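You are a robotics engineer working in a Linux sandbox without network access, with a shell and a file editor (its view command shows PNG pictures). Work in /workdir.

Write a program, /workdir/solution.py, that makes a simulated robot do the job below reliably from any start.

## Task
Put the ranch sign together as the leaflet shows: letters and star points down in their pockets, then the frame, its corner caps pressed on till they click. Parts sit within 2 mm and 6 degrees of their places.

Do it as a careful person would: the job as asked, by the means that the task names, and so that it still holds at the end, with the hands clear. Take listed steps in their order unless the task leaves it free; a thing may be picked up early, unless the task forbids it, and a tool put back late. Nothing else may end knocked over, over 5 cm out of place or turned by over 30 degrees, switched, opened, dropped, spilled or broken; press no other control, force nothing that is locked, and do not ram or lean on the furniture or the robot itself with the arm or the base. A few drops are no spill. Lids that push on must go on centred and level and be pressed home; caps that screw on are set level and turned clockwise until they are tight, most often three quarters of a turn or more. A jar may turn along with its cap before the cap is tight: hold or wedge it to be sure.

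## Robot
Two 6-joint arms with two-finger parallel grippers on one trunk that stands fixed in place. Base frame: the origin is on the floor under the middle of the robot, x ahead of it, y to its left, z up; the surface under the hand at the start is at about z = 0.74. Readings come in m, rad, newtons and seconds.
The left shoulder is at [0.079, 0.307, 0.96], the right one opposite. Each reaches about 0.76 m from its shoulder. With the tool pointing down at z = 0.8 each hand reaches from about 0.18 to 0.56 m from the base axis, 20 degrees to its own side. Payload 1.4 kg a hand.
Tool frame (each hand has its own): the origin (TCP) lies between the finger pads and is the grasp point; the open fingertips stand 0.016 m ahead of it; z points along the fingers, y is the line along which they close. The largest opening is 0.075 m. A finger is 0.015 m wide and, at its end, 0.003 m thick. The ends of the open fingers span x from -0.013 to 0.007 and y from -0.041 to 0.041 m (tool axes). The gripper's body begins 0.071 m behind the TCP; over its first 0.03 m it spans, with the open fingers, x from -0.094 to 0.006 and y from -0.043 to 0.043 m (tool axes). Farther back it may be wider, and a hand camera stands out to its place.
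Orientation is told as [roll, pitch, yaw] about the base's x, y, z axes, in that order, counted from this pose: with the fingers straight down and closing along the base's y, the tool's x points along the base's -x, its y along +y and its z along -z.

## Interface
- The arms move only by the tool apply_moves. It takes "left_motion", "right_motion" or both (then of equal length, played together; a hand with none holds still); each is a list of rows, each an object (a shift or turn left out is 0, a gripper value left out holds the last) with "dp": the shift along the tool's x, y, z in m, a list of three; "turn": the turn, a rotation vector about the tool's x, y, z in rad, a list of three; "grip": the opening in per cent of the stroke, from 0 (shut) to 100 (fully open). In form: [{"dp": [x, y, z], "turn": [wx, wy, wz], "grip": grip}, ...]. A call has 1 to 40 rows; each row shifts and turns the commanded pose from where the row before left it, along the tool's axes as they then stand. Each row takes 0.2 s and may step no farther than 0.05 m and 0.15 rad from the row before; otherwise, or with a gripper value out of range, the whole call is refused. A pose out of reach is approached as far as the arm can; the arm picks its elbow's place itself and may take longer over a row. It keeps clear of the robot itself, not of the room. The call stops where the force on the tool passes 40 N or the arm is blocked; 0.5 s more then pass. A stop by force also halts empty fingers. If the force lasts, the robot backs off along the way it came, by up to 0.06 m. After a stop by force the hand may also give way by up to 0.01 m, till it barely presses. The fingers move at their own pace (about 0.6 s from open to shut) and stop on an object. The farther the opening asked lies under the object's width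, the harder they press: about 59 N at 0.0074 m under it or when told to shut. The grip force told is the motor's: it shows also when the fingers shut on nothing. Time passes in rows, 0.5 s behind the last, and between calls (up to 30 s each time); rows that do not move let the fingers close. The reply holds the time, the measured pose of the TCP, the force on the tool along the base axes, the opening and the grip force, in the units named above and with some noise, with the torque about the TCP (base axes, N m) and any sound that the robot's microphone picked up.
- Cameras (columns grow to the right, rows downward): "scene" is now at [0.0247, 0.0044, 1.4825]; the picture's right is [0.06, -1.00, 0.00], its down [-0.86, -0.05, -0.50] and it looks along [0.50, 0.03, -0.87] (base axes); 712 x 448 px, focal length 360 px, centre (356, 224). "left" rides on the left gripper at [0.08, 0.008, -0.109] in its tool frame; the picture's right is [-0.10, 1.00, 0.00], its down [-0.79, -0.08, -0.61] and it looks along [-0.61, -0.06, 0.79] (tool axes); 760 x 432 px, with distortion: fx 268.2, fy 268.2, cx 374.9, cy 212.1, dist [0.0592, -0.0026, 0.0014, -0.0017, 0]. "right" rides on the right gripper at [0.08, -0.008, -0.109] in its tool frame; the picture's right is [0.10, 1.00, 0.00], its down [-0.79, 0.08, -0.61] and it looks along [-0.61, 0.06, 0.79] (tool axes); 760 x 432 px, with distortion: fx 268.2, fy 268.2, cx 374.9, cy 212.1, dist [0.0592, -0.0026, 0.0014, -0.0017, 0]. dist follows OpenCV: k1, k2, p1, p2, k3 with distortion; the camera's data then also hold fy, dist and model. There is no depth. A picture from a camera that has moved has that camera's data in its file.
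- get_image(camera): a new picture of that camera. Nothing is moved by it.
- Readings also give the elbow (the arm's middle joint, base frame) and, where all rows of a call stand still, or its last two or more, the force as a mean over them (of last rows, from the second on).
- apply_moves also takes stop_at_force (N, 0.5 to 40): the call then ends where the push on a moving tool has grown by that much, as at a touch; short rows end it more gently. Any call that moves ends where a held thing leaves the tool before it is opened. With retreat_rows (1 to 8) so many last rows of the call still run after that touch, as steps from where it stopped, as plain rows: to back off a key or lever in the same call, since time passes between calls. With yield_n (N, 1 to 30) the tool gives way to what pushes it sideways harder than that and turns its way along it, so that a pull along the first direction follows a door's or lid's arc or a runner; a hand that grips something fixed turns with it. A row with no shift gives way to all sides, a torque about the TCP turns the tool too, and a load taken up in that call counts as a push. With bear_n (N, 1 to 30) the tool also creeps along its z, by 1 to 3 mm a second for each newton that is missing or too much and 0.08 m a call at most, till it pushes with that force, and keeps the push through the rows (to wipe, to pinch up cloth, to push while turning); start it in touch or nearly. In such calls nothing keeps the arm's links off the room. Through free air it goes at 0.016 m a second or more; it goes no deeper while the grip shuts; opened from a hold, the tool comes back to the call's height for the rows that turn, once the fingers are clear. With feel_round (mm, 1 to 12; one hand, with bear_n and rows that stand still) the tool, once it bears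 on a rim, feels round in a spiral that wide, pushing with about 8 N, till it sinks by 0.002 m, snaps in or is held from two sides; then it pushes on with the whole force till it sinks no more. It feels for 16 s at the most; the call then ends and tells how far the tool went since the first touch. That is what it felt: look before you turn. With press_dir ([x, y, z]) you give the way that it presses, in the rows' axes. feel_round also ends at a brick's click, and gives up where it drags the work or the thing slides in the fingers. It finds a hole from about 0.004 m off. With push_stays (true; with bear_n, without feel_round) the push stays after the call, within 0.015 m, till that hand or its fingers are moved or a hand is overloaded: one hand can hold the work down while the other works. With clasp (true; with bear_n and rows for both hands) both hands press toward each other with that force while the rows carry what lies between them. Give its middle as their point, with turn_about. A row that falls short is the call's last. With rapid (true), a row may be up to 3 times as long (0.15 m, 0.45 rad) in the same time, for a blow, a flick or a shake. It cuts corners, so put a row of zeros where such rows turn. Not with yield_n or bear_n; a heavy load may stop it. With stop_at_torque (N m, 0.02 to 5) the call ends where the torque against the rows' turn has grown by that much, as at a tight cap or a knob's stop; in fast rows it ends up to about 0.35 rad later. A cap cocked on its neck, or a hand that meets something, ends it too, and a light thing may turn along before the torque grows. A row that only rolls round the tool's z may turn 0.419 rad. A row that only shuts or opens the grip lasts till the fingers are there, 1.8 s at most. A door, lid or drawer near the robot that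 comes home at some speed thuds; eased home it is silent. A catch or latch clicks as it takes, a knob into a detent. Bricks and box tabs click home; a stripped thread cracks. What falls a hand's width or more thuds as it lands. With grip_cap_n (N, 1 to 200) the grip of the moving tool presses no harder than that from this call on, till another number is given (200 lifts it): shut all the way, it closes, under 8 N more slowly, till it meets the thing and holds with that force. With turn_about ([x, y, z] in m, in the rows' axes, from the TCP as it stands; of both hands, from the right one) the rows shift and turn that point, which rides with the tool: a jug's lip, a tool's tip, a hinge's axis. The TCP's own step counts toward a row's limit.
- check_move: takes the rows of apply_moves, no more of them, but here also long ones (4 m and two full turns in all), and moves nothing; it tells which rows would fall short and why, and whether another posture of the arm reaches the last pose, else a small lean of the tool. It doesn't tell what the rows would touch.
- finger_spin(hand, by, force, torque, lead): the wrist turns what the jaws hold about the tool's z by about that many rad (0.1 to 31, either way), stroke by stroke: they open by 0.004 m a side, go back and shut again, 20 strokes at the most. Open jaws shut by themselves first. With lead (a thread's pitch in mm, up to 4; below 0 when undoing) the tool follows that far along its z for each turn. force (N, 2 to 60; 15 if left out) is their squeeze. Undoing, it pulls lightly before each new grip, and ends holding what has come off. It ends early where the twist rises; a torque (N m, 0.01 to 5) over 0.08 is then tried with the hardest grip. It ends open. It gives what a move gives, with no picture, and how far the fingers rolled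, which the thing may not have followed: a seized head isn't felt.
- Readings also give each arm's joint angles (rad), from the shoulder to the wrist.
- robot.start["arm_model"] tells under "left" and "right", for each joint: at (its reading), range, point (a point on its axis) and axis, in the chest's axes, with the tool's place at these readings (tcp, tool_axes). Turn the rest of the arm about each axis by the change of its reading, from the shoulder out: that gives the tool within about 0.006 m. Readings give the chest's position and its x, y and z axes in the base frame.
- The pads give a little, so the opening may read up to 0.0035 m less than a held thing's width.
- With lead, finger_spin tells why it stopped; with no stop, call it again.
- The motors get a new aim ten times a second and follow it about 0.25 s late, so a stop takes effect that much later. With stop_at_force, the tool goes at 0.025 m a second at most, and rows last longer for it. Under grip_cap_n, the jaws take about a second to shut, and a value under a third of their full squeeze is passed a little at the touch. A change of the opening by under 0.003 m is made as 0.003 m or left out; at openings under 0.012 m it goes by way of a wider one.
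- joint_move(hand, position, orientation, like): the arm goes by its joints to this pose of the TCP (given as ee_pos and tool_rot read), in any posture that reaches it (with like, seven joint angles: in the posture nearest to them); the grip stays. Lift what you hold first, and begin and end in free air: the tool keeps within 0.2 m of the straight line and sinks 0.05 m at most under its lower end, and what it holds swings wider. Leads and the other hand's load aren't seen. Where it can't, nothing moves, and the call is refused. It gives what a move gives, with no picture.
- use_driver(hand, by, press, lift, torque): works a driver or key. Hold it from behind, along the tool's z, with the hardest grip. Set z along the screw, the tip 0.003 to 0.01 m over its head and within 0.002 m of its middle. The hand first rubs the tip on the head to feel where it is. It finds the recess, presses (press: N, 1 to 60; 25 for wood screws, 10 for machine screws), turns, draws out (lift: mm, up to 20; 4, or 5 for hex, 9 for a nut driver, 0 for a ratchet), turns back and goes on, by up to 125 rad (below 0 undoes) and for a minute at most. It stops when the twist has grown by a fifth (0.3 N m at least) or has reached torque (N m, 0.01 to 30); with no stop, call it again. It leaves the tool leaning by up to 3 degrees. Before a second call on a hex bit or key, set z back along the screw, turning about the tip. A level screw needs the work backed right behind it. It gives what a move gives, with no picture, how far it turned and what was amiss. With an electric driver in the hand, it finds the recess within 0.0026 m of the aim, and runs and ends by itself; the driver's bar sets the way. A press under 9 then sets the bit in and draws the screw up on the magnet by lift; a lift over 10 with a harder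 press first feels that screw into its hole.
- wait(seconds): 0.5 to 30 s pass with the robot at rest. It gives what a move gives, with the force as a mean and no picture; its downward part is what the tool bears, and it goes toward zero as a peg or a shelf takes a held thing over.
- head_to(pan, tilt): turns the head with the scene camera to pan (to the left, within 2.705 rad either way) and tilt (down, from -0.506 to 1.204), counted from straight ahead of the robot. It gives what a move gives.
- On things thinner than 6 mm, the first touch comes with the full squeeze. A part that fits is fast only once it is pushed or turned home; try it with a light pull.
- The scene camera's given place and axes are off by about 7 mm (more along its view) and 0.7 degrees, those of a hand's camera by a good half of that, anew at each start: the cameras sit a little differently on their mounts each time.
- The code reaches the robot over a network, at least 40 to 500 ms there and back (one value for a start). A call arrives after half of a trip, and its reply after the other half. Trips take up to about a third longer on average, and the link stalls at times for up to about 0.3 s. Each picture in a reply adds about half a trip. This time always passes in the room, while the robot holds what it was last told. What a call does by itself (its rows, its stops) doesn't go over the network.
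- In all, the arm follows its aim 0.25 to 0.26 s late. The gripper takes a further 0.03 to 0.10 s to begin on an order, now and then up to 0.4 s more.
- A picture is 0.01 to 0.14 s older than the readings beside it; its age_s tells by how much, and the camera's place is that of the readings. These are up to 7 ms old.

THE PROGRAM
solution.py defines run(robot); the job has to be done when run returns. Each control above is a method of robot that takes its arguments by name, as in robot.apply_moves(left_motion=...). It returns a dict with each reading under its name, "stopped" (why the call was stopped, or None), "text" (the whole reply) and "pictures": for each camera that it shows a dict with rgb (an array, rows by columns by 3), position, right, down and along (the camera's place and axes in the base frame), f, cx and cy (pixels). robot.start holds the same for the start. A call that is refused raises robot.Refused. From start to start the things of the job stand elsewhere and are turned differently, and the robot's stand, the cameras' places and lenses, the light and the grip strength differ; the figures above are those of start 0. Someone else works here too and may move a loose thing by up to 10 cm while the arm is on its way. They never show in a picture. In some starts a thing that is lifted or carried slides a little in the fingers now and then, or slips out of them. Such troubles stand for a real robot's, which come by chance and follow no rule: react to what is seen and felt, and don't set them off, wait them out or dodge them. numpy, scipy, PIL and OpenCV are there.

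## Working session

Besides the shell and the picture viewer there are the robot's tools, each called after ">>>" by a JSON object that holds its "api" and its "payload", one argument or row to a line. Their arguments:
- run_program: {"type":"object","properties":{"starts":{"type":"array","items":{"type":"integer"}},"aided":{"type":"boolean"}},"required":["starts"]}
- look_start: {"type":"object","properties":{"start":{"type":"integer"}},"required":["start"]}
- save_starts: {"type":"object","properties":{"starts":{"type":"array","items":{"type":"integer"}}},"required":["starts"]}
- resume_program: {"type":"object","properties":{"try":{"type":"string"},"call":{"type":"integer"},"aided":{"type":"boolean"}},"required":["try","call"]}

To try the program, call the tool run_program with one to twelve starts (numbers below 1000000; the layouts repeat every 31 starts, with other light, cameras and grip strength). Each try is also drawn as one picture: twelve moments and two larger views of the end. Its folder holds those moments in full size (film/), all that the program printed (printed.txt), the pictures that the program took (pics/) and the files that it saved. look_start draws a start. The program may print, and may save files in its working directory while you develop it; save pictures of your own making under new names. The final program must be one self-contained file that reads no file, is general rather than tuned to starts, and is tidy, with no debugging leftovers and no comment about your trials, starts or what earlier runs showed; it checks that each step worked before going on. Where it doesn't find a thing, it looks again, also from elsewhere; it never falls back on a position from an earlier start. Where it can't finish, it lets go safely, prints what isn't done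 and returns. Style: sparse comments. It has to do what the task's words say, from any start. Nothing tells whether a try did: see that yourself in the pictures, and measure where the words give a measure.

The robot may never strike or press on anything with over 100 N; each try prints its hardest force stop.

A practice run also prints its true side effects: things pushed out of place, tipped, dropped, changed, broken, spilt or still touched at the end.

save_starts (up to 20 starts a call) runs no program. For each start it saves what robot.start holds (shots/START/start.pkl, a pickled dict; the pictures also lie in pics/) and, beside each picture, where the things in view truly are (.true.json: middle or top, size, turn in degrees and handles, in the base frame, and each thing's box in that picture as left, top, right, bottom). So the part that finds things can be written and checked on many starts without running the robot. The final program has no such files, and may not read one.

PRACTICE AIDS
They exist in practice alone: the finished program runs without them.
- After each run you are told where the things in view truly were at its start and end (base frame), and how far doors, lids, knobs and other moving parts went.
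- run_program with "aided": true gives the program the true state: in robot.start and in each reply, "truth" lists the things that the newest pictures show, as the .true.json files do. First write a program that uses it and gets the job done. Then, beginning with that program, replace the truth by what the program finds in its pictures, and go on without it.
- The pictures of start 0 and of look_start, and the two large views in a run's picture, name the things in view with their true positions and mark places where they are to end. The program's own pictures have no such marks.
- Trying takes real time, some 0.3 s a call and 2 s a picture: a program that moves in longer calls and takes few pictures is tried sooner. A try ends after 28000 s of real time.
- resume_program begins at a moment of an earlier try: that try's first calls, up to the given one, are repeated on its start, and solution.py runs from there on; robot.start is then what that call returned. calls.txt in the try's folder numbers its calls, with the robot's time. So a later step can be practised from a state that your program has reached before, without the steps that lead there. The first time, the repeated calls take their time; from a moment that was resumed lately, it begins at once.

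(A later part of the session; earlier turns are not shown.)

```bash
cd /workdir; cat src/i_job.py
```

```text
# ---------------------------------------------------------------- the job

STAGES = (LETTER_KINDS, [STAR], [SHORT], [LONG], [CAP])
PARKS = {"left": tool((0.28, 0.49, 1.08), 0.72, 0.7), "right": tool((0.33, -0.39, 1.08), -0.32, 0.7)}
HEAD_TURNS = ((0.0, 0.95), (0.25, 1.0), (-0.25, 0.9))
STILL = (0, 0, 0)
RUBS = ((0, 0), (4, 0), (-4, 0), (0, 0), (0, 4), (0, -4), (0, 0), (4, 0), (-4, 0), (0, 0))
SWEEP = ((4, 0, 0), (5, 12, -0.12), (10, -12, -0.35), (5, 0, -0.45))
MISHAPS = (Trouble, ValueError, IndexError, cv2.error)


class Job:
    def __init__(self, robot):
        self.link = Link(robot)
        self.arms = [Arm(self.link, side) for side in PARKS]
        self.bench, self.busy, self.last, self.stale = None, None, None, True
        self.ready, self.sour, self.setbacks, self.lost = set(), Counter(), [], []

    def move_to(self, arm, T, opening=None):
        arm.travel(T, self.bench.blocks(arm.held), opening)

    def park(self):
        if self.busy:
            self.move_to(self.busy, PARKS[self.busy.side])
        self.busy = None

    def look(self):
        """Finds the loose parts anew with the head's camera. Those that have moved are doubted."""
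        self.park()
        hands = [apply(arm.at, HAND_POINTS + HAND_OPENS * arm.width) for arm in self.arms]
        first, before = self.bench is None, []
        if not first:
            before = self.bench.loose()
            self.bench.parts = [p for p in self.bench.parts if p.place is not None or p.sure]
        for pan, tilt in HEAD_TURNS:
            self.link.call("head_to", pan=pan, tilt=tilt)
            survey = Survey(self.link.picture("scene"), self.bench, hands)
            if survey.camera is not None:
                break
        else:
            raise Trouble("the board isn't in sight")
        bench, found = survey.bench, survey.loose_parts()
        for part in found:
            part.doubted = not first and not any(alike(part, p) for p in before if not p.doubted)
        bench.parts += found
        self.lost += [p for p in before if not any(alike(p, other) for other in bench.parts)]
        bench.others = survey.obstacles(bench.parts)
        self.bench, self.stale = bench, False
        note('look', bench.board[:2, 3], len(bench.parts), len(bench.others), bool(bench.leaflet), [(p.kind.name, round(float(p.score), 2), p.doubted) for p in found if p.score < 0.7 or p.doubted])  #DEV

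    def search(self, kinds):
        """Looks with the hands' cameras for parts that the head's doesn't show: where they were, then all over."""
        for part in self.lost[::-1]:
            if part.kind.whole in self.bench.lacking(kinds):
                self.lost.remove(part)
                self.bench.parts.append(part)
                return self.examine(part)
        for arm in sorted(self.arms, key=lambda arm: arm is not self.busy):
            self.use(arm)
            for far, heading, lean in ((0.34, -0.5, 0), (0.38, 0.15, 0), (0.5, -0.2, 0.4)):
                spot = arm.body.shoulder + rz(heading * arm.sign) @ (far, 0, -0.03)
                self.move_to(arm, tool(spot, heading * arm.sign, lean), 0)
                sight = Sight(self.bench, arm)
                sight.board(1)
                hand = apply(arm.at, np.vstack([shape.V for shape in sight.hand]))
                found = Survey(sight.view, self.bench, [hand], arm.body.camera(), kinds).loose_parts()
                note('search', [(p.kind.name, round(float(p.score), 2), p.T[:2, 3]) for p in found])  #DEV
                for part in found:
                    part.doubted = True
                self.bench.parts += found
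                if found:
                    return
        self.bench.ruled_out, self.stale = [], True

    def examine(self, part):
        """Sees from close by how a doubted part lies, or rules it out."""
        used, guess = [], Part(part.kind, part.T)
        note('%.0f' % self.link.now['clock'], 'EXAMINE', part.kind.name, part.T[:2, 3], end=' ')  #DEV
        self.setbacks.append(guess)
        for _ in range(2):
            arm, T = viewpoint(self.bench, self.arms, self.busy, part.T[:3, 3], used)
            self.use(arm)
            self.move_to(arm, T, STROKE)
            sight = Sight(self.bench, arm)
            sight.board(1)
            if sight.recognise(part):
                note('is', ([part.kind.whole] + TUMBLED).index(part.kind), truth_of(part, part.T))  #DEV
                part.sure, part.doubted = True, False
                return
            part.kind, part.T, used = guess.kind, guess.T, [T]
        note('RULED OUT', truth_of(part, part.T))  #DEV
        self.bench.parts.remove(part)
        self.bench.ruled_out.append(guess)
        self.stale = True

    def use(self, arm):
        """Lets this arm work; the first time, it looks at the board from several sides to learn where it is."""
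        if self.busy is not arm:
            self.park()
        self.busy = arm
        if arm in self.ready:
            return
        way = (self.bench.board[:3, 3] - arm.body.shoulder)[:2]
        far, heading, seen = norm(way), np.arctan2(way[1], way[0]), 0
        for k, (short, most, z, turn, lean) in enumerate(((0.12, 0.42, 0.89, 0, 0), (0.05, 0.47, 0.84, 0.7, 0),
                                                          (0.05, 0.47, 0.84, -0.7, 0), (0, 0.58, 0.83, 0, 0.55))):
            spot = arm.body.shoulder[:2] + way / far * np.clip(far - short, 0.27, most)
            poses = np.array([tool((*spot, z), heading + turn * arm.sign, lean + more) for more in (0, 0.15, 0.3, 0.45)])
            self.move_to(arm, poses[np.argmin(strain(arm, poses, 0.012) + np.arange(4))])
            sight = Sight(self.bench, arm)
            if k == 0:
                sight.own_hand()
            seen += sight.board(8)
        note('calibrated', arm.side, seen)  #DEV
        if seen < 3:
            raise Trouble("the hand's camera doesn't find the board")
        self.ready.add(arm)

    def find(self, arm, part, T, opening):
        """Goes to the tool pose T and finds the part from there."""
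        self.move_to(arm, T, opening)
        sight = Sight(self.bench, arm)
        sight.board(1)
        start = part.T
        for loose in (5, 12):
            turn = bool(part.kind.period) * loose * 0.025 / max(part.kind.radius, 0.025) + 0.01
            arm.body.mark(start, spread(loose, loose, 0, 0, 0, turn))
            if sight.lying(part):
                return
        raise Trouble("the part isn't where it was")

    def lies_as_thought(self, move):
        """Looks at a part from where it is to be taken, which tells its sides apart best."""
        arm, part, lie = move.arm, move.part, move.part.kind
        self.move_to(arm, shift(z=RISE) @ move.start @ move.hold, STROKE)
        sight = Sight(self.bench, arm)
        sight.board(1)
        if not sight.recognise(part):
            part.kind, part.T = lie, move.start
        return part.kind is lie and abs(lie.period and wrap(yaw_of(inv(move.start) @ part.T), lie.period)) < 0.7

    def take(self, move):
        arm, part, grasp, hold = move.arm, move.part, move.grasp, move.hold
        part.T = move.start
        gap = room(self.bench.blocks(part), np.array([part.T @ hold]), grasp.width + 0.008)[0]
        spare = np.clip(0.006 + 2 * gap, 0.005, 0.014) + 0.012 * tilt_of(move.skew)
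        self.find(arm, part, shift(z=RISE) @ part.T @ hold, grasp.width + spare)
        pinch = apply(inv(grasp.T), grasp.pinch)
        arm.lower(part.T @ hold, pinch)
        Sight(self.bench, arm).lying(part)
        if arm.land(part.T @ hold, pinch) > 0.005:
            raise Trouble("the fingers don't get down round the part")
        for force in (12, 200):
            arm.grip(0, force)
            note('w%.1f' % ((arm.width - grasp.width) * 1e3), end=' ')  #DEV
            if not -0.004 - 0.005 * (part.kind in TUMBLED) < arm.width - grasp.width < (0.002 if force > 12 else 0.005):
                arm.grip(grasp.width + 0.01)
                raise Trouble("the fingers didn't close on the part")
        note()  #DEV
        arm.held, arm.grasp = part, grasp.squeezed(inv(arm.at) @ part.T)
        arm.taken, self.link.clicked = arm.grasp, False

    def hover(self, arm, T):
        """Brings the held part to T and measures it and the board from there."""
        T = T @ inv(arm.grasp)
        if norm((arm.at - T)[:2, 3]) < 0.02:
            arm.go(shift(z=T[2, 3] - arm.at[2, 3]) @ arm.at, 0.01)
            arm.go(T)
        else:
            self.move_to(arm, T)
        if arm.width < 0.009:
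            raise Trouble("the part has left the fingers")
        sight = Sight(self.bench, arm)
        sight.board()
        if arm.held.kind not in TUMBLED:
            sight.in_hand()

    def let_go(self, arm, T, spare):
        part, arm.held = arm.held, None
        part.T, part.sure = T, True
        arm.grip(arm.width + spare)
        arm.go(shift(z=RISE) @ arm.at, 0.012)

    def set_down(self, arm, T):
        """Sets the held part on the table. From under a tilted one the finger is drawn away, so that it falls over."""
        self.hover(arm, shift(z=0.012) @ T)
        down, middle, push = shift(z=-0.001) @ T @ inv(arm.grasp), arm.grasp[:3, 3], (0, 0, -2.5)
        arm.work([(4, down, STILL, middle), (3, down, push, middle)])
        note('down', mmdeg(inv(T) @ arm.at @ arm.grasp))  #DEV
        if tilt_of(T) < 0.1:
            return self.let_go(arm, level(arm.at @ arm.grasp, T[2, 3]), 0.009)
        part, arm.held, away = arm.held, None, shift(*WITHDRAWAL * T[:2, 2]) @ down
        part.T = T
        self.doubt(part)
        arm.work([(3, down, push, middle), (10, away, push, middle)], opening=arm.width + 0.009)
        arm.go(shift(z=RISE) @ arm.at, 0.012)

    def doubt(self, part):
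        part.sure, part.doubted, self.stale = False, True, True

    def seat(self, arm, goal, entry):
        """Dips one corner into the pocket, slides it home, lays the part level and wiggles it down."""
        back, corner, middle = inv(arm.grasp), apply(arm.grasp, entry.point), arm.grasp[:3, 3]
        axes = goal[:3, :3] @ np.array([-entry.across, -entry.along, (0, 0, -1), np.cross(entry.across, (0, 0, 1))]).T
        home = (0, 0, -POCKET, 0)
        steps = [(5, (1, 1, -1, 1), (0, 0, 0, 0), corner), (2, (1, 1, -1.2, 1), (0, 0, 2.5, 0), corner),
                 (4, (0, 1, -2.5, 1), (3, 0.5, 2.5, 0), corner), (4, (0, 0, -4, 1), (1.5, 3.5, 3, 0), corner),
                 (5, (0, 0, -POCKET, 0.4), (2, 2, 4, 0), corner), (3, home, (0, 0, 5, 0), middle)]
        steps += [(2, (*home, yaw), (a, 0, 6, b), middle)
                  for yaw, a, b in ((2, -2.5, 0), (-2, 0, 2.5), (-2, 2.5, 0), (2, 0, -2.5))]
        steps += [(3, home, (0, 0, 2, 0), middle)]
        arm.work([(rows, goal @ entry.pose(*state) @ back, axes @ force, point) for rows, state, force, point in steps])
        note('end', mmdeg(inv(goal) @ arm.at @ arm.grasp), end=' ')  #DEV
        return (arm.at @ arm.grasp - goal)[2, 3] < (0.002 if arm.held.kind is STAR else 0.0032)

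    def thread(self, arm, goal, entry):
        """Catches the pin with the part's near hole, then any other pin with its far hole, and sinks it."""
        back, mouth, span = inv(arm.grasp), apply(arm.grasp, entry.point), -2 * entry.point[0]
        axes, link, bias = goal[:3, :3] * (entry.way, 1, -1), self.link, np.zeros(3)

        def play(steps, share=0.0):
            """Tells where the hole's mouth has got to, counted from the pin's top as the entry counts."""
            point, aim = apply(arm.grasp, entry.point + (share * span, 0, 0)), shift(*axes @ bias * MM) @ goal
            arm.work([(rows, aim @ entry.pose(*state) @ back, axes @ force, point) for rows, state, force in steps])
            at = (apply(inv(goal) @ arm.at, mouth) - (entry.point[0], 0, entry.top)) * (entry.way, 1, 1) / MM
            note('(%.1f %.1f %.1f)' % tuple(at), end=' ')  #DEV
            return at

        def wiggle(state, side, down, y=0.0):
            return [(1, state, (side * np.cos(a), side * np.sin(a) + y, down)) for a in np.arange(1, 9) * np.pi / 4]

        for y in (0, 2.2, -2.2):
            for again in range(3):
                *spot, touch = play([(3, (-3.5, y, 4, 1), STILL)] * bool(y or again) + [(5, (-3.5, y, -2.5, 1), STILL)])
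                miss = np.subtract(spot, (-3.5, y))
                bias[:2] = np.clip(bias[:2] - 0.6 * miss, -7, 7)
                if -3 < miss[0] < 2.5 and abs(miss[1]) < 2:
                    break
            note('S', end='')  #DEV
            steps, beyond = [(1, (-3.5, y, touch, 1), (0, 0, 1.8))], (5, y, touch - 1.2, 1)
            for push in (1.5, 3.5, 5.5):
                if play(steps + [(6 if steps else 3, beyond, (push, 0, 1.8))])[0] > -1.5:
                    break
                steps = []
            level_off = (1.5, y, min(touch, 0) - 6, 0.4 * bool(span))
            steps = [(4, level_off, (1.5, 0, 2.5)), *wiggle(level_off, 1.5, 2.5), (1, level_off, (0, 0, 1.5))]
            *spot, sunk = play(steps)
            caught = sunk < max(min(touch - 3.2, -3.5), -6)
            if caught or link.clicked:
                break
        if not link.clicked and (not caught or norm(spot) > 6.5):
            play([(3, (0, 0, 3, 0.5), STILL)])
            return link.clicked
        if not span:
            for force in (12, 20, 28):
                if not link.clicked:
                    play([(4, (0, 0, -8.5, 0), (0, 0, force)), (1, (0, 0, -8.5, 0), (0, 0, force))])
            play([(3, (0, 0, -8.5, 0), (0, 0, 1))])
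            if not link.clicked:
                play([(3, (0, 0, -4, 0), STILL)])
            return link.clicked
        play([(rows, (0, 0, -6.5, tilt, aside * MM / span), (0, 0, 1.5)) for rows, aside, tilt in SWEEP], 0.3)
        tilt, outward = SWEEP[-1][2], np.sign(axes[:, 1] @ (goal - self.bench.board)[:3, 3])
        yaw = outward * 0.012 * (arm.held.kind is LONG)
        end = (0, 0, -entry.depth, tilt, yaw)
        shoves = [(3, (way, 0, -entry.depth, tilt - 0.05 * k, yaw), (4 * way, outward, 3))
                  for k, way in enumerate((1, -1, 1, -1))]
        play([(6, end, (0, 0, 1.5)), *wiggle(end, 3, 2.5, outward), *shoves, (3, (0, 0, -entry.depth, 0), (0, 0, 1))], 0.1)
        note('end', mmdeg(inv(goal) @ arm.at @ arm.grasp), end=' ')  #DEV
        return norm((arm.at @ arm.grasp - goal)[:2, 3]) < 0.0065

    def fit_in(self, move):
        arm, part, goal = move.arm, move.part, move.end
        for k in range(3):
            entry = move.entries[k % len(move.entries)]
            note('  try', ENTRIES[part.kind].index(entry), end=' ')  #DEV
            self.hover(arm, goal @ entry.hover)
            clicked = part.kind is CAP and self.link.clicked
            if clicked or (self.seat if isinstance(entry, Entry) else self.thread)(arm, goal, entry):
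                note('HOME')  #DEV
                part.place = move.place
                self.let_go(arm, goal, 0.005)
                if part.kind is not CAP and not self.shows_home(arm, [part]):
                    self.inspect([part])
                note('  LEFT', part.place is not None, truth_of(part, goal))  #DEV
                return
            note('FAIL')  #DEV
        raise Trouble("the part doesn't go in")

    def shows_home(self, arm, parts):
        """Those of these placed parts that the hand's camera shows flat down in their places."""
        sight = Sight(self.bench, arm)
        arm.body.P[21:27, 21:27] += np.diag(spread(1, 1, 1, 0.3, 0.3, 0.3) ** 2)
        found, home = sight.board(), []
        for part in parts:
            rise, part.shown = sight.rise(part)
            if found and rise < (0.003 if part.kind in RAILS else 0.0023):
                home.append(part)
        return home

    def inspect(self, parts):
        """Looks at each end of these placed parts; what doesn't show home from two sides is loose again."""
        spots = [(p, apply(p.T, (x, 0, 0))) for p in parts
                 for x in ((-0.8 * p.kind.radius, 0.8 * p.kind.radius) if p.kind in RAILS else (0,))]
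        doubted = []
        while spots:
            part, point = spots[0]
            arm, T = viewpoint(self.bench, self.arms, self.busy, point, [T for p, T in doubted if p is part])
            self.use(arm)
            self.move_to(arm, T, STROKE)
            near = [spot for spot in spots if norm(spot[1] - point) < 0.065]
            home = self.shows_home(arm, {p for p, _ in near})
            note('inspected', part.kind.name, len(home), len(near))  #DEV
            spots = [s for s in spots if not (s[0] in home and any(s is n for n in near))]
            if part not in home:
                doubted.append((part, T))
                if sum(p is part for p, _ in doubted) == 2:
                    note('LOOSE', part.kind.name, truth_of(part, part.T))  #DEV
                    part.T, part.place, part.doubted = part.shown, None, True
                    spots = [s for s in spots if s[0] is not part]

    def put_down(self, move):
        """Gets rid of a part that is still in the hand."""
        arm, part = move.arm, move.part
        try:
            if part.kind is CAP and self.link.clicked:
                part.place = move.place
                self.let_go(arm, move.end, 0.005)
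            elif arm.width > move.grasp.width - 0.009:
                planner = Planner(self.bench, self.arms, part, self.sour)
                way = planner.refuge(np.where([hold == (arm, move.grasp) for hold in planner.holds], 0, np.inf))
                self.set_down(arm, way[1] if way else move.start)
        except MISHAPS:
            arm.grip(move.grasp.width + 0.01)
        finally:
            arm.held = None

    def carry(self, move):
        arm, part = move.arm, move.part
        note('%.0f' % self.link.now['clock'], part.kind.name, arm.side, 'lean', round(move.grasp.lean / DEG), *['SKEW', round(tilt_of(move.skew) / DEG)] * bool(tilt_of(move.skew) > .01), 'to', move.place, end=' ')  #DEV
        self.use(arm)
        try:
            handled_rail = part.kind in RAILS and part.sure and not self.bench.pinned(part)
            if (part.kind in TUMBLED or handled_rail) and not self.lies_as_thought(move):
                note('OTHER LIE')  #DEV
                return
            self.take(move)
            if move.place is None:
                self.set_down(arm, move.end)
            else:
                self.fit_in(move)
            self.last = part
        except MISHAPS:
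            note('\nTROUBLE', *mishap())  #DEV
            self.sour[arm, move.grasp] += 2
            if arm.held:
                self.put_down(move)
            if part.place is None:
                self.doubt(part)
            self.stale = True

    def draw(self, drag):
        arm, part, tip = drag.arm, drag.part, drag.point
        note('%.0f' % self.link.now['clock'], 'DRAG', part.kind.name, arm.side, round(tilt_of(drag.hand @ pose(DOWN)) / DEG), part.T[:2, 3], drag.touch * 1e3, end=' ')  #DEV
        self.use(arm)
        try:
            self.find(arm, part, shift(z=0.035) @ drag.start, 0)
            arm.go(shift(z=0.01) @ drag.start)
            Sight(self.bench, arm).lying(part)
            note('over', (apply(arm.at, tip) - apply(drag.start, tip)) * 1e3, end=' ')  #DEV
            down = np.array([0, 0, -2.0])
            arm.work([(4, drag.start, STILL, tip), (2, drag.start, down, tip)])
            note('on', (apply(arm.at, tip) - apply(drag.start, tip)) * 1e3, end=' ')  #DEV
            Sight(self.bench, arm)  #DEV
            arm.work([(14, drag.stroke @ drag.start, down - drag.out, tip)])
            note('off', (apply(arm.at, tip) - apply(drag.start, tip)) * 1e3)  #DEV
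            Sight(self.bench, arm)  #DEV
            arm.go(shift(*RISE * np.array([0, 0, 1]) + 0.004 * drag.out) @ arm.at, 0.012)
        finally:
            self.doubt(part)

    def tamp(self, part, arm, press):
        """Rubs a rail that has stuck on its pins down into its place."""
        place, goal = self.bench.pinned(part)
        note('%.0f' % self.link.now['clock'], 'TAMP', arm.side, round(press.lean / DEG), mmdeg(inv(goal) @ part.T), end=' ')  #DEV
        self.use(arm)
        self.move_to(arm, shift(z=0.02) @ part.T @ press.T, 0)
        Sight(self.bench, arm).board(1)
        start, tip, down = part.T @ press.T, apply(inv(press.T), press.pinch), np.array([0, 0, -3.0])
        steps = [(4, shift(z=0.004) @ start, STILL, tip), (3, start, down, tip)]
        for spot in RUBS:
            way = goal[:3, :2] @ spot
            steps.append((4, shift(*way * MM) @ goal @ press.T, down + 0.5 * way, tip))
        arm.work(steps)
        note(truth_of(part, goal))  #DEV
        arm.go(shift(z=RISE) @ arm.at, 0.012)
        part.T, part.place = goal, place
        self.inspect([part])

    def advance(self, kinds):
        """Takes one step with the handiest loose part of these kinds."""
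        bench = self.bench
        tried = {p: sum(alike(p, spot) for spot in self.setbacks) for p in bench.loose(kinds)}
        parts = sorted(tried, key=lambda p: (tried[p] // 3, p is not self.last, p.T[2, 3] < FACE_Z - 0.01,
                                             KINDS.index(p.kind.whole), norm((p.T - bench.board)[:2, 3])))
        for part in parts:
            if part.doubted:
                return self.examine(part)
            move = tried[part] % 5 != 4 and Planner(bench, self.arms, part, self.sour).best()
            stuck = part.kind is LONG and bench.pinned(part) and (tried[part] % 3 == 2 or not move)
            press = stuck and best_press(bench, self.arms, part)
            if press:
                return self.tamp(part, *press)
            if move:
                return self.carry(move)
        for part in parts:
            drag = not bench.pinned(part) and best_drag(bench, self.arms, part)
            if drag:
                return self.draw(drag)
        for part in parts:
            self.doubt(part)
        if not parts:
            self.search(kinds)

    def complete(self, kinds):
        """Works till all parts of these kinds show home."""
        checked, self.stale = False, True
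        for _ in range(8 * sum(len(kind.places) for kind in kinds) + 12):
            try:
                if self.stale:
                    self.look()
                if self.bench.lacking(kinds):
                    checked = False
                    self.advance(kinds)
                elif checked or kinds == [CAP]:
                    return True
                else:
                    self.inspect([p for kind in kinds for p in self.bench.placed(kind).values()])
                    checked = True
            except MISHAPS:
                note('\nTROUBLE!', *mishap())  #DEV
                self.stale = True
        return False

    def run(self):
        for arm in self.arms:
            try:
                arm.jump(PARKS[arm.side])
            except Trouble:
                arm.go(PARKS[arm.side], 0.04)
        done = all(self.complete(kinds) for kinds in dev_stages(STAGES))
        for _ in range(3):
            with suppress(*MISHAPS):
                self.park()
        if not done:
            lacking = Counter(kind.name for kind in (self.bench.lacking(KINDS) if self.bench else KINDS))
            print("Not done. Still to be placed:", ", ".join(f"{name} x{n}" for name, n in lacking.items()) or "none, but unchecked")


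def run(robot):
    Job(robot).run()
```

```bash
cd /workdir; cat src/c_parts.py; cat src/e_arm.py
```

```text
# ---------------------------------------------------------------- the kit (mm; x right and y up on the sign)

TABLE_Z, FACE_Z = 0.74, 0.7575
POCKET, PIN_TOP = 4.4, 24.5
PINS = box(149, 103)
LETTERS = {
    "R": ([(-20, -26), (-9, -26), (-9, -6), (-2, -6), (7.5, -26), (20, -26), (10, -4.2), (18, 2), (18, 19),
           (11, 26), (-20, 26)], [[(-9, 4.6), (7.2, 4.6), (7.2, 15.8), (-9, 15.8)]]),
    "A": ([(-21, -26), (-9.7, -26), (-7, -16), (7, -16), (9.7, -26), (21, -26), (7, 26), (-7, 26)],
          [[(-4.7, -6.4), (4.7, -6.4), (0.8, 9), (-0.8, 9)]]),
    "N": ([(-20, -26), (-9, -26), (-9, 2), (-7, 2), (8, -26), (20, -26), (20, 26), (9, 26), (9, -2), (7, -2),
           (-8, 26), (-20, 26)], []),
    "C": ([(-20, -18), (-12, -26), (12, -26), (20, -18), (20, -8), (9, -8), (9, -15), (-9, -15), (-9, 15),
           (9, 15), (9, 8), (20, 8), (20, 18), (12, 26), (-12, 26), (-20, 18)], []),
    "H": ([(-20, -26), (-9, -26), (-9, -5.5), (9, -5.5), (9, -26), (20, -26), (20, 26), (9, 26), (9, 5.5),
           (-9, 5.5), (-9, 26), (-20, 26)], []),
}
KITE = np.array([(0, -23.25), (10.85, -8.1), (1.05, 23.5), (-1.05, 23.5), (-10.85, -8.1)])
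KITE_POCKET = np.array([(0, -23.6), (11.13, -8.05), (0, 27.1), (-11.13, -8.05)])
WOOD, WOOD_SIDE, BORE, IRON = (235, 175, 100), (130, 85, 40), (70, 40, 20), (50, 48, 46)


def grown(outline, by):
    P = np.array(outline, float)
    n = (np.roll(P, -1, 0) - P)[:, ::-1] * (1, -1)
    n /= np.linalg.norm(n, axis=1, keepdims=True)
    m = np.roll(n, 1, 0)
    return P + by * (n + m) / (1 + (n * m).sum(1, keepdims=True))


def letter_shape(name, foot):
    return Shape().prism(LETTERS[name][0], foot, 18, (235, 220, 185), (125, 95, 55), 0, LETTERS[name][1])


def star_shape(foot):
    s = Shape()
    low, high, apex = s.ring(KITE, foot), s.ring(KITE, 17.5), s.ring([(0, -8.2)], 22.8)[0]
    s.band(low, high, (120, 30, 25), 0)
    for k in range(len(KITE)):
        s.face([[high[k - 1], high[k], apex]], (190, 55, 45), 1)
    return s


def rail_shape(half, lap_on_top):
    s, holes = Shape(), [circle(4.4, x) for x in (11 - half, half - 11)]
    for z, layer in ((0, 0), (8, 2)):
        if (z > 0) == lap_on_top:
            s.prism(box(half, 11), z, z + 8, WOOD, WOOD_SIDE, layer, holes, None, BORE)
        else:
            s.prism(box(half - 22.3, 11), z, z + 8, WOOD, WOOD_SIDE, layer)
    return s


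class Kind:
    """A sort of part. Its frame lies in the middle of its underside; period is its symmetry about z."""

    def __init__(self, name, shape, outline, height, period, places=(), sunk=None, whole=None):
        self.name, self.shape, self.period, self.whole = name, shape.done(), period, whole or self
        self.sunk = sunk.done() if sunk else self.shape
        self.outline, self.height = np.array(outline, float) * MM, height * MM
        self.radius = np.linalg.norm(self.outline, axis=1).max()
        self.places = [flat(x * MM, y * MM, z * MM, yaw) for x, y, z, yaw in places]
        moments = cv2.moments(np.float32(outline))
        self.hub = np.array([moments["m10"], moments["m01"], 0]) / moments["m00"] * MM


def hull(points):
    return points[cv2.convexHull(np.float32(points), returnPoints=False)[:, 0]]


def tumbled(kind, down, onward, pinch, period=2 * np.pi):
    """The part lying with the side down underneath. Rolled over toward its -x, it gets to lie on the side onward."""
    z = -np.array(down) / norm(down)
    y = np.cross(onward, z) / norm(np.cross(onward, z))
    R, shape = np.array([np.cross(y, z), y, z]), Shape()
    V = kind.shape.V @ R.T
    origin = np.r_[(V.min(0) + V.max(0))[:2] / 2, V[:, 2].min()]
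    shape.V, shape.faces = V - origin, list(kind.shape.faces)
    shape.face([list(np.flatnonzero(kind.shape.V[:, 2] == 0)[::-1])], shape.faces[0][1], 0)
    lie = Kind(kind.name, shape, hull(shape.V[:, :2] / MM), shape.V[:, 2].max() / MM, period, whole=kind)
    lie.pinches = [((R @ pinch - origin / MM)[1], heading) for heading in (90, 270)]
    return lie


def tumbled_rails(kind, half, lap_on_top):
    """The rail lying along y, on its side and on its back."""
    steps = np.array([(8, half - 22.3), (0, half - 22.3), (0, half), (-8, half)])
    side = Shape().prism(np.vstack([steps, steps[::-1] * (1, -1)]) * (-1 if lap_on_top else 1), 0, 22, WOOD, WOOD_SIDE)
    back = rail_shape(half, not lap_on_top)
    back.V = back.V @ rz(np.pi / 2).T
    lies = [Kind(kind.name, side, box(8, half), 22, 2 * np.pi, whole=kind),
            Kind(kind.name, back, box(11, half), 16, np.pi, whole=kind)]
    for lie in lies:
        lie.pinches = [(50 - half, 90), (half - 50, 270)]
    return lies


LETTER_KINDS = [Kind(name, letter_shape(name, 0), LETTERS[name][0], 18, 2 * np.pi / (1 + (name in "NH")),
                     [(51 * (k - 2), -53.62, -POCKET, 0)], letter_shape(name, POCKET))
                for k, name in enumerate(LETTERS)]
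STAR = Kind("star point", star_shape(0), KITE, 23, 2 * np.pi,
            [(-27.8 * np.sin(a), 30.3 + 27.8 * np.cos(a), -POCKET, a) for a in np.arange(5) * 72 * DEG],
            star_shape(POCKET))
SHORT = Kind("short rail", rail_shape(114, False), box(114, 11), 16, np.pi,
             [(x, 0, 0, np.pi / 2) for x in (149, -149)])
LONG = Kind("long rail", rail_shape(160, True), box(160, 11), 16, np.pi, [(0, y, 0, 0) for y in (103, -103)])
CAP = Kind("cap", Shape().lathe([(9.9, 0), (9.9, 11.7), (8.6, 13.7), (5.2, 15.5), (0.5, 16)], IRON, IRON),
           circle(10), 16, 0, [(x, y, 16, 0) for x, y in PINS])
KINDS = LETTER_KINDS + [STAR, SHORT, LONG, CAP]
RAILS = (SHORT, LONG)
TUMBLED = [tumbled(CAP, (1, 0, 0), (0, 0, -1), (0, 0, 8)), tumbled(CAP, (0, 0, 1), (1, 0, 0), (0, 0, 8), 0)]
TUMBLED += [tumbled(STAR, down, onward, (0, y, 20)) for s in (-1, 1) for down, onward, y in (
    ((0.955 * s, 0.296, 0), (0, 0, -1), -9), ((0.434 * s, 0.134, 0.891), (0.955 * s, 0.296, 0), -8.2),
    ((0.813 * s, -0.582, 0), (0, 0, -1), -6))]
TUMBLED += tumbled_rails(SHORT, 114, False) + tumbled_rails(LONG, 160, True)


def board_shape():
    pockets = [grown(LETTERS[k.name][0], 0.27) + k.places[0][:2, 3] / MM for k in LETTER_KINDS]
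    pockets += [KITE_POCKET @ T[:2, :2].T + T[:2, 3] / MM for T in STAR.places]
    s = Shape().prism(box(178.9, 132.8), -17.5, -8.4, (205, 150, 90), (120, 80, 40))
    s.face([s.ring(box(140, 95), -POCKET)], (160, 100, 55), 2)
    return s.prism(box(160, 114.2), -8.4, 0, (105, 72, 52), (40, 22, 12), 3, pockets, -POCKET).done()


def pin_shape(foot):
    return Shape().lathe([(4, foot), (4, PIN_TOP - 1), (3, PIN_TOP)], (130, 100, 55), (235, 195, 135)).done()


BOARD, PIN = board_shape(), {foot: pin_shape(foot) for foot in (0, 8, 16)}

# The left gripper's outlines as its camera sees them (tool axes, mm), each with the way it goes as the jaws open.
PALM = [(0, [(-0.1, -39.7, -70.7), (0.5, 42.9, -70.8), (-0.5, 42.9, -79.7), (-14.3, 52.2, -83.5),
             (-13.9, 53.2, -120), (-13.8, -47.8, -120), (-17.8, -47.1, -74.1), (2.4, -35.4, -75.6)]),
        (1, [(5.7, -35, -64.8), (7.9, -32.2, -64.5), (5.9, 23.9, -63.1), (4.1, 25.3, -69.1), (-23.5, 25.5, -69),
             (-18.2, -35.6, -70.2), (7.3, -34.9, -69.6)])]
FINGERS = [(-1, [(6, -0.2, 15.6), (6.2, -2.8, 15.5), (6.6, -7.4, -12.1), (6.9, -24.7, -54.2), (7, -24.6, -62.3),
                 (-44.3, -24.6, -62.4), (-46.7, 5.2, -62.5), (-52.3, -1.9, -40.8), (-17.5, -0.2, 1.6),
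                 (-4.5, 0, 15.5)]),
           (1, [(6.2, 0.1, 14.9), (-4.4, 0.1, 15.3), (-17.6, 0.1, 0.9), (-45.1, 1.9, -30.6), (-40.6, -2.4, -61.8),
                (4, 25.4, -69.2), (6.2, 23.7, -49.7), (6.7, 7.5, -12.2), (6.3, 2.7, 15.7)])]


def gripper_shape(outlines, sign, width):
    s = Shape()
    for way, line in outlines:
        P = (np.array(line) * MM + (0, way * width / 2, 0)) * (1, sign, 1)
        facing = np.cross(P, np.roll(P, -1, 0)).sum(0) @ (lens_place(sign)[:3, 3] - P.mean(0)) > 0
        s.face([s.points(P)[::1 if facing else -1]], (52, 50, 48), 0)
    return s.done()


def lens_place(sign):
    axes = [(-0.0979 * sign, 0.9952, 0), (-0.7862, -0.0774 * sign, -0.6131), (-0.6101, -0.06 * sign, 0.7901)]
    return tidy(pose(np.array(axes).T, (0.0803, 0.0079 * sign, -0.1088)))


# ---------------------------------------------------------------- arms

DOWN = np.diag([-1.0, 1, -1])
UPPER, FORE, BEND, WRIST = 0.264, np.hypot(0.245, 0.06), np.arctan2(0.06, 0.245), 0.074
GRIP = np.array([0.044, 0, 0.1663])
JOINT_LOW = np.array([-1.9, -1.5, 0.0, -1.53, -1.53, -2.05])
JOINT_HIGH = np.array([1.9, 2.05, 2.75, 1.53, 1.53, 2.05])
STROKE, CEILING = 0.075, 0.795


def tool(p, heading=0.0, lean=0.0, bank=0.0):
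    return pose(rz(heading) @ rx(bank) @ ry(-lean) @ DOWN, p)


def forward(q):
    """The tool's pose seen from the shoulder, and gravity's torque on each joint."""
    a, s, e, w, v, r = q
    pitch = np.pi - s - e - w
    elbow = UPPER * np.sin(s)
    wrist = elbow + FORE * np.sin(s + e - BEND)
    hub = np.array([0.02 + wrist + WRIST * np.sin(pitch), 0,
                    UPPER * np.cos(s) + FORE * np.cos(s + e - BEND) - WRIST * np.cos(pitch)])
    link = ry(-pitch)
    R = link @ rx(v) @ DOWN @ rz(r)
    arm = R @ (0.009, 0, 0.056)
    hand, twist = hub[0] - 0.02 + arm[0], np.array([-arm[1], arm[0], 0])
    load = 9.8 * np.array([0, 0.65 * elbow + 0.55 * (elbow + wrist) + 1.3 * hand,
                           0.55 * (wrist - elbow) + 1.3 * (hand - elbow), 1.3 * (hand - wrist),
                           1.3 * twist @ link[:, 0], 1.3 * twist @ R[:, 2]])
    return pose(rz(a) @ R, rz(a) @ (hub + R @ GRIP)), load


def backward(T):
    """Joint angles for tool poses seen from the shoulder, and how much reach is left (m)."""
    R = T[..., :3, :3]
    x, y, z = np.moveaxis(T[..., :3, 3] - R @ GRIP, -1, 0)
    a = np.arctan2(y, x)
    c, s = np.cos(a)[..., None], np.sin(a)[..., None]
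    out, side = c * R[..., 0, :] + s * R[..., 1, :], c * R[..., 1, :] - s * R[..., 0, :]
    pitch = np.arctan2(out[..., 2], -R[..., 2, 2])
    x, z = np.hypot(x, y) - 0.02 - WRIST * np.sin(pitch), z + WRIST * np.cos(pitch)
    fold = np.arccos(np.clip((x * x + z * z - UPPER ** 2 - FORE ** 2) / (2 * UPPER * FORE), -1, 1))
    lift = np.arctan2(x, z) - np.arctan2(FORE * np.sin(fold), UPPER + FORE * np.cos(fold))
    q = [a, lift, fold + BEND, np.pi - pitch - lift - fold - BEND, np.arcsin(side[..., 2].clip(-1, 1)),
         np.arctan2(side[..., 0], side[..., 1])]
    return np.stack(q, -1), UPPER + FORE - np.hypot(x, z)


class Trouble(Exception):
    """A step that went wrong."""


class Link:
    """The robot and its newest readings."""

    def __init__(self, robot):
        self.robot, self.now, self.clicked = robot, robot.start, False

    def call(self, name, **args):
        try:
            self.now = getattr(self.robot, name)(**args)
        except self.robot.Refused as refusal:
            raise Trouble(refusal) from None
        self.clicked |= any(word in str(self.now.get("heard")) for word in ("snap", "click"))
        return self.now

    def picture(self, camera):
        return View(self.robot.get_image(camera=camera)["pictures"][camera])


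class Body:
    """Where an arm truly is, given its joint readings: a Kalman filter fed by the hand's camera.

    The state holds joint offsets, joint flex, the shoulder's place, the lens's place on the hand,
    a remainder that holds only near the present posture, and the place of the part to be taken.
    """

    FLEX = np.array([0, 0.0005, 0.001, 0.008, 0.008, 0.008])
    REST = spread(0.7, 0.7, 0.7, 0.2, 0.2, 0.2)
    NOISE = spread(0.12, 0.12, 0.12, 0.04, 0.04, 0.04)

    def __init__(self, sign):
        self.shoulder, self.lens = np.array([0.06, 0.3 * sign, 0.96]), lens_place(sign)
        self.z = np.r_[np.zeros(6), self.FLEX, np.zeros(18)]
        self.P = np.diag(np.r_[np.full(6, 0.03), 0.7 * self.FLEX + 1e-6, 0.012, 0.012, 0.001,
                               spread(2.3, 2.3, 4.5, 0.25, 0.25, 0.25), self.REST, np.ones(3)] ** 2)
        self.q, self.spot = np.zeros(6), np.eye(4)

    def hand(self, q, z=None):
        z = self.z if z is None else z
        T = forward(q + z[:6] + z[6:12] * forward(q)[1])[0]
        T[:3, 3] += self.shoulder + z[12:15]
        return T @ to_pose(z[21:27])

    def mount(self, z=None):
        return self.lens @ to_pose((self.z if z is None else z)[15:21])

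    def camera(self, z=None):
        return self.hand(self.q, z) @ self.mount(z)

    def mark(self, T, sigma):
        self.spot, self.z[27:], self.P[27:], self.P[:, 27:] = T, 0, 0, 0
        self.P[27:, 27:] = np.diag(sigma[[0, 1, 5]] ** 2)

    def marked(self, z=None):
        x, y, yaw = (self.z if z is None else z)[27:]
        return self.spot @ flat(x, y, 0, yaw)

    def rough(self, T):
        """Readings and spare reach for any number of true tool poses."""
        q, slack = backward(shift(*-(self.shoulder + self.z[12:15])) @ T @ inv(to_pose(self.z[21:27])))
        q = q - self.z[:6]
        return q, np.minimum(slack, (UPPER + FORE) * (1 - np.cos((q[..., 2] - BEND) / 2)))

    def readings(self, T):
        q = aim = self.rough(T)[0]
        for _ in range(2):
            q = aim - self.z[6:12] * forward(q)[1]
        return q

    def arrive(self, q):
        keep = np.exp(-norm(q - self.q) / 0.8)
        fade = np.r_[np.ones(21), np.full(6, keep), np.ones(3)]
        self.q, self.z, self.P = q, self.z * fade, self.P * np.outer(fade, fade)
        self.P[21:27, 21:27] += np.diag((1 - keep ** 2) * self.REST ** 2 + self.NOISE ** 2)

    def slopes(self, seen):
        """How the pose that seen(state) gives changes with the state."""
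        back = inv(seen(self.z))
        return np.array([to_vec(back @ seen(self.z + d)) for d in 1e-5 * np.eye(len(self.z))]).T / 1e-5

    def doubt(self, seen):
        J = self.slopes(seen)
        return J @ self.P @ J.T

    def learn(self, seen, found, noise):
        before = self.z
        for _ in range(3):
            J = self.slopes(seen)
            gain = self.P @ J.T @ np.linalg.inv(J @ self.P @ J.T + noise)
            miss = to_vec(inv(seen(self.z)) @ found)
            self.z = before + gain @ (miss + J @ (self.z - before))
            if norm(miss) < 0.01:
                break
        self.P = self.P - gain @ J @ self.P
        self.P = (self.P + self.P.T) / 2


class Arm:
    """Moves one arm between true poses. The motors' aim leads each joint by its friction and its load."""

    FRICTION = np.array([4.3, 3, 1.5, 3, 5.5, 5.5]) * 0.001
    DRAG = np.array([0, 1.42, 1.35, 4.7, 0, 0]) * 0.001
    SAG = np.array([0, -0.2, -0.55, -1.2, 0, 0]) * 0.001
    STIFFNESS = np.array([80.0, 80, 80, 10, 10, 10])

    def __init__(self, link, side):
        self.link, self.side, self.sign = link, side, 1 if side == "left" else -1
        self.body, self.held, self.grasp, self.taken = Body(self.sign), None, None, None
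        self.take_readings()
        self.rest()

    def rest(self):
        self.aim = self.goal = self.body.q
        self.told, self.play, self.load, self.trim = forward(self.aim)[0], np.zeros(6), np.zeros(6), (0, 0)

    def reading(self, name):
        return self.link.now[self.side + "_" + name]

    def take_readings(self):
        R = Rotation.from_euler("xyz", self.reading("tool_rot")).as_matrix() @ DOWN
        self.body.arrive(backward(pose(R, self.reading("ee_pos") - self.body.shoulder))[0])
        self.width = self.reading("gripper_width")

    @property
    def at(self):
        return self.body.hand(self.body.q)

    def picture(self):
        view = self.link.picture(self.side)
        self.body.arrive(backward(shift(*-self.body.shoulder) @ view.told @ inv(self.body.lens))[0])
        return view

    def send(self, aims, opening=None, **options):
        """Plays joint aims, a row each."""
        rows = []
        for aim in aims:
            A, B = self.told, forward(aim)[0]
            step = to_vec(inv(A) @ B)
            n = int(max(norm(step[:3]) / 0.049, norm(step[3:]) / 0.148)) + 1
            for k in range(1, n + 1):
                step = to_vec(inv(self.told) @ between(A, B, k / n)).round(4)
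                rows.append({"dp": step[:3].tolist(), "turn": step[3:].tolist()})
                self.told = self.told @ to_pose(step)
            self.aim = aim
        if opening is not None:
            rows[0]["grip"] = float(np.clip(100 * opening / STROKE, 0, 100))
        for k in range(0, len(rows), 40):
            stopped = self.link.call("apply_moves", **{self.side + "_motion": rows[k:k + 40]}, **options)["stopped"]
            self.take_readings()
            if stopped:
                self.rest()
                raise Trouble(stopped)

    def follow(self, path, loads=None, opening=None, trim=(0, 0), **options):
        """Goes through these joint readings, with these torques to spare for what the hand pushes on."""
        aims = []
        for q, load in zip(path, np.zeros((len(path), 6)) if loads is None else loads):
            self.play, self.goal, self.load = np.clip(self.play + (q - self.goal) / 0.001, -1, 1), q, load
            weight = forward(q)[1]
            friction = self.FRICTION + self.DRAG * np.abs(weight - load) + trim[1]
            aims.append(q + trim[0] + self.SAG * weight + self.play * friction + load / self.STIFFNESS)
        self.trim = trim
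        self.send(aims + aims[-1:], opening, **options)
        keep_rest(self, len(path))  #DEV

    def line(self, A, B, pace):
        """Readings along a straight line, slowing toward its end."""
        w = to_vec(inv(A) @ B)
        n = int(np.ceil(max(norm(w[:3]) / pace, norm(w[3:]) / 0.13, 1e-6)))
        parts = list(np.arange(1, n + 1) / n)
        if norm(w[:3]) > 0.008:
            parts[-1:] = [1 - 0.35 / n, 1]
        return [self.body.readings(between(A, B, s)) for s in parts]

    def go(self, T, pace=0.015, **options):
        self.follow(self.line(self.at, T, pace), **options)

    def settle(self, T, share=0.7):
        """Comes down to T once more, allowing for where the joints came to rest; load and friction share the blame."""
        miss, self.goal = share * (self.goal - self.body.q), self.body.q
        friction = np.clip(miss / 2, -0.006, 0.006)
        path = [self.body.readings(shift(z=z) @ T) for z in (0.006, 0.007, 0.004, 0.0015, 0)]
        self.follow(path, trim=(self.trim[0] + miss - friction, self.trim[1] + friction * self.play))

    def lower(self, T, point, height=0.02, leeway=0.0035):
        """Comes straight down to T, once this point of the tool stands right over its place."""
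        above = shift(z=height) @ T
        self.go(above)
        note('over', ((apply(self.at, point) - apply(above, point)) * 1e3).round(1), end=' ')  #DEV
        if norm((apply(self.at, point) - apply(above, point))[:2]) > leeway:
            self.settle(above)
        self.go(T, trim=self.trim)

    def land(self, T, point):
        """Brings this point of the tool to where it is at the pose T, and tells how far off it stays."""
        for k in range(4):
            miss = apply(self.at, point) - apply(T, point)
            note('miss', (miss * 1e3).round(1), end=' ')  #DEV
            if k == 3 or norm(miss) < 0.0024 + 0.0005 * k:
                return norm(miss)
            if miss[2] > 0.005:
                self.lower(T, point, miss[2] + 0.004, 0)
            else:
                self.settle(T, 0.7 / (1 + k))

    def work(self, steps, **options):
        """Plays steps of (rows, the tool's pose, a force to push with, the point of the tool that pushes)."""
        path, loads, last, before = [], [], self.body.hand(self.goal), self.load
        for rows, T, force, point in steps:
            q = self.body.readings(T)
            moves = np.array([apply(self.body.hand(q + d), point) for d in 1e-5 * np.eye(6)])
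            load = (moves - apply(self.body.hand(q), point)) @ force / 1e-5
            for s in np.arange(1, rows + 1) / rows:
                path.append(self.body.readings(between(last, T, s)))
                loads.append(before + s * (load - before))
            last, before = T, load
        self.follow(path, loads, **options)

    def jump(self, T):
        """Goes by the robot's own joint move, which also sets its commanded pose anew."""
        aim = self.body.readings(T)
        told = forward(aim)[0]
        self.link.call("joint_move", hand=self.side, position=(told[:3, 3] + self.body.shoulder).tolist(),
                       orientation=Rotation.from_matrix(told[:3, :3] @ DOWN).as_euler("xyz").tolist())
        self.take_readings()
        self.rest()
        self.aim, self.goal, self.told = aim, aim, told

    def grip(self, opening, force=200):
        """Works the jaws, with most of the lead taken off the joints so that they don't creep."""
        if np.abs(self.play).max() > 0.5:
            self.play = 0.35 * self.play
            self.follow([self.goal], [self.load], trim=self.trim)
        self.send([self.aim], opening, grip_cap_n=force)

    def travel(self, T, blocks, opening=None):
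        """Rises, swings over by the joints and round what stands tall, and comes down at T."""
        body, here = self.body, self.at
        points = HAND_POINTS + HAND_OPENS * max(self.width, opening or 0)
        if self.held:
            points = np.vstack([points, apply(self.grasp, self.held.shape.V)])

        def lifted(A):
            return shift(z=max(0.0, CEILING - apply(A, points)[:, 2].min())) @ A

        def swing(stops):
            poses = [stops[0]]
            for A, B in zip(stops, stops[1:]):
                a, b = body.readings(A), body.readings(B)
                n = int(np.ceil(max(norm(A[:3, 3] - B[:3, 3]) / 0.04, np.abs(b - a).max() / 0.12,
                                    norm(to_vec(inv(A) @ B)[3:]) / 0.13, 1)))
                poses += [lifted(body.hand(a + (b - a) * s)) for s in np.arange(1, n + 1) / n]
            X = np.array([apply(A, points) for A in poses])
            gaps = np.min([block.gap(X).min(1) for block in blocks if block.top > CEILING], 0)
            steps = np.arange(len(poses))
            wanted = np.minimum(np.minimum(gaps[0] + 0.004 * steps, gaps[-1] + 0.004 * steps[::-1]), 0.025)
            return 1000 * max((wanted - gaps).max() - 0.002, 0), poses

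        start, end, rng = lifted(here), lifted(T), np.random.default_rng(0)
        tight, poses = swing([start, end])
        a, b = body.readings(start), body.readings(end)
        for k in range(80):
            if not tight and (k == 0 or k > 20):
                break
            via = body.hand(a + (b - a) * np.repeat(rng.random(2), 3))
            via = lifted(shift(*rng.uniform((-0.15, -0.1, 0), (0.08, 0.1, 0.06))) @ via)
            if np.isfinite(strain(self, via)):
                tight, poses = min((tight, poses), swing([start, via, end]), key=lambda way: 3 * way[0] + len(way[1]))
        if k: note('(via', k, round(tight, 1), ')', end=' ')  #DEV
        path = self.line(here, start, 0.025) if start[2, 3] > here[2, 3] + MM else []
        path += [body.readings(A) for A in poses[1:-1] + [between(poses[-2], end, 0.65), end]]
        if end[2, 3] > T[2, 3] + MM:
            path += self.line(end, T, 0.02)
        self.follow(path, None, opening)
        off = to_vec(inv(T) @ self.at)
        if norm(off[:3]) > 0.008 or norm(off[3:]) > 0.03:
            note('(resync', mmdeg(inv(T) @ self.at), ')')  #DEV
            self.jump(T)
```

```bash
cd /workdir; cat dev/build.py; cat dev/e14b.py; cat dev/z7.py; cat dev/sm.py; cat dev/ed.py
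```

```text
import glob,sys,re
src=''.join(open(f).read() for f in sorted(glob.glob('/workdir/src/*.py')))
if sys.argv[1]=='final':
    src=''.join(l for l in src.splitlines(True) if not l.rstrip().endswith('#DEV')).replace('dev_stages(STAGES)','STAGES').replace('except Trouble as trouble:  #','except Trouble:  #')
else:
    src="import os\nos.environ['OMP_NUM_THREADS']=os.environ['OPENBLAS_NUM_THREADS']='1'\n"+src+open('/workdir/dev/devblock.py').read()+'_CFG = dict(%s)\n'%(sys.argv[2] if len(sys.argv)>2 else '')
open('/workdir/solution.py','w').write(src); compile(src,'solution.py','exec'); print(len(src.splitlines()),'lines')
from ed import *
sub('i_job',("""        arm.work([(3, down, push, middle), (10, away, push, middle)], opening=arm.width + 0.009)
""","""        Sight(self.bench, arm)
        arm.work([(3, down, push, middle)], opening=arm.width + 0.009); Sight(self.bench, arm); note('open', (arm.at - down)[:3, 3] @ level(T)[:3, :3] * 1e3, end=' ')
        for s in (0.25, 0.5, 1):
            arm.work([(3, between(down, away, s), push, middle)]); Sight(self.bench, arm); note((arm.at - down)[:3, 3] @ level(T)[:3, :3] * 1e3, end=' ')
"""))
from rp import *
run=sys.argv[1]; t=[]
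for n in eval(sys.argv[2]):
    im=pic(run,n)['rgb'][90:270,290:470]
    t.append(label(cv2.resize(np.ascontiguousarray(im),None,fx=1.4,fy=1.4,interpolation=cv2.INTER_CUBIC),str(n)))
save('a',montage(t,int(sys.argv[3])))
import sys,re,glob
for run in sorted(glob.glob('/workdir/runs/'+sys.argv[1])):
    s=open(run+'/out.txt').read(); print('==',run[14:])
    s=re.sub(r'\[[^\]]*\]|\([-\d. ]+\)','',s)
    s=re.sub(r'#\d+ |\b[bph][01]\.\d\d[/|]?[\d.]* |\bd\d+\.\d |miss |over |end |w-[\d.]+|down |-> |lean |\(via[^)]*\)|HEARD snap|calibrated \w+ \d|TRUTH |tilt 0\b','',s)
    s=re.sub(r'\n\s+(try|LEFT)',r' \1',s); s=re.sub(r'\n\s*(s\d)',r' \1',s); s=re.sub(r'\n\s*\n',' ',s); s=re.sub(r'\n ',' ',s); s=re.sub(' +',' ',s)
    s=re.sub(r's(\d\.\d\d)/\d+ off ',r's\1/',s).replace('star point','st').replace(' rail','').replace('left','L').replace('right','R').replace('to None','relay').replace('try ','t').replace('True','T').replace('False','F')
    print(s[:int(sys.argv[2]) if len(sys.argv)>2 else 6000])
def path(p): return p if p.startswith('/') else '/workdir/src/'+p+('' if p.endswith('.py') else '.py')
def sub(p,*pairs):
    p=path(p); s=open(p).read()
    for a,b in pairs:
        if s.count(a)!=1: print('!!! MISS',p,s.count(a),a[:90]); continue
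        s=s.replace(a,b)
    open(p,'w').write(s)
def cut(p,a,b,new):
    p=path(p); s=open(p).read(); i=s.index(a); j=s.index(b,i+1) if b else len(s)
    open(p,'w').write(s[:i]+new+s[j:])
```

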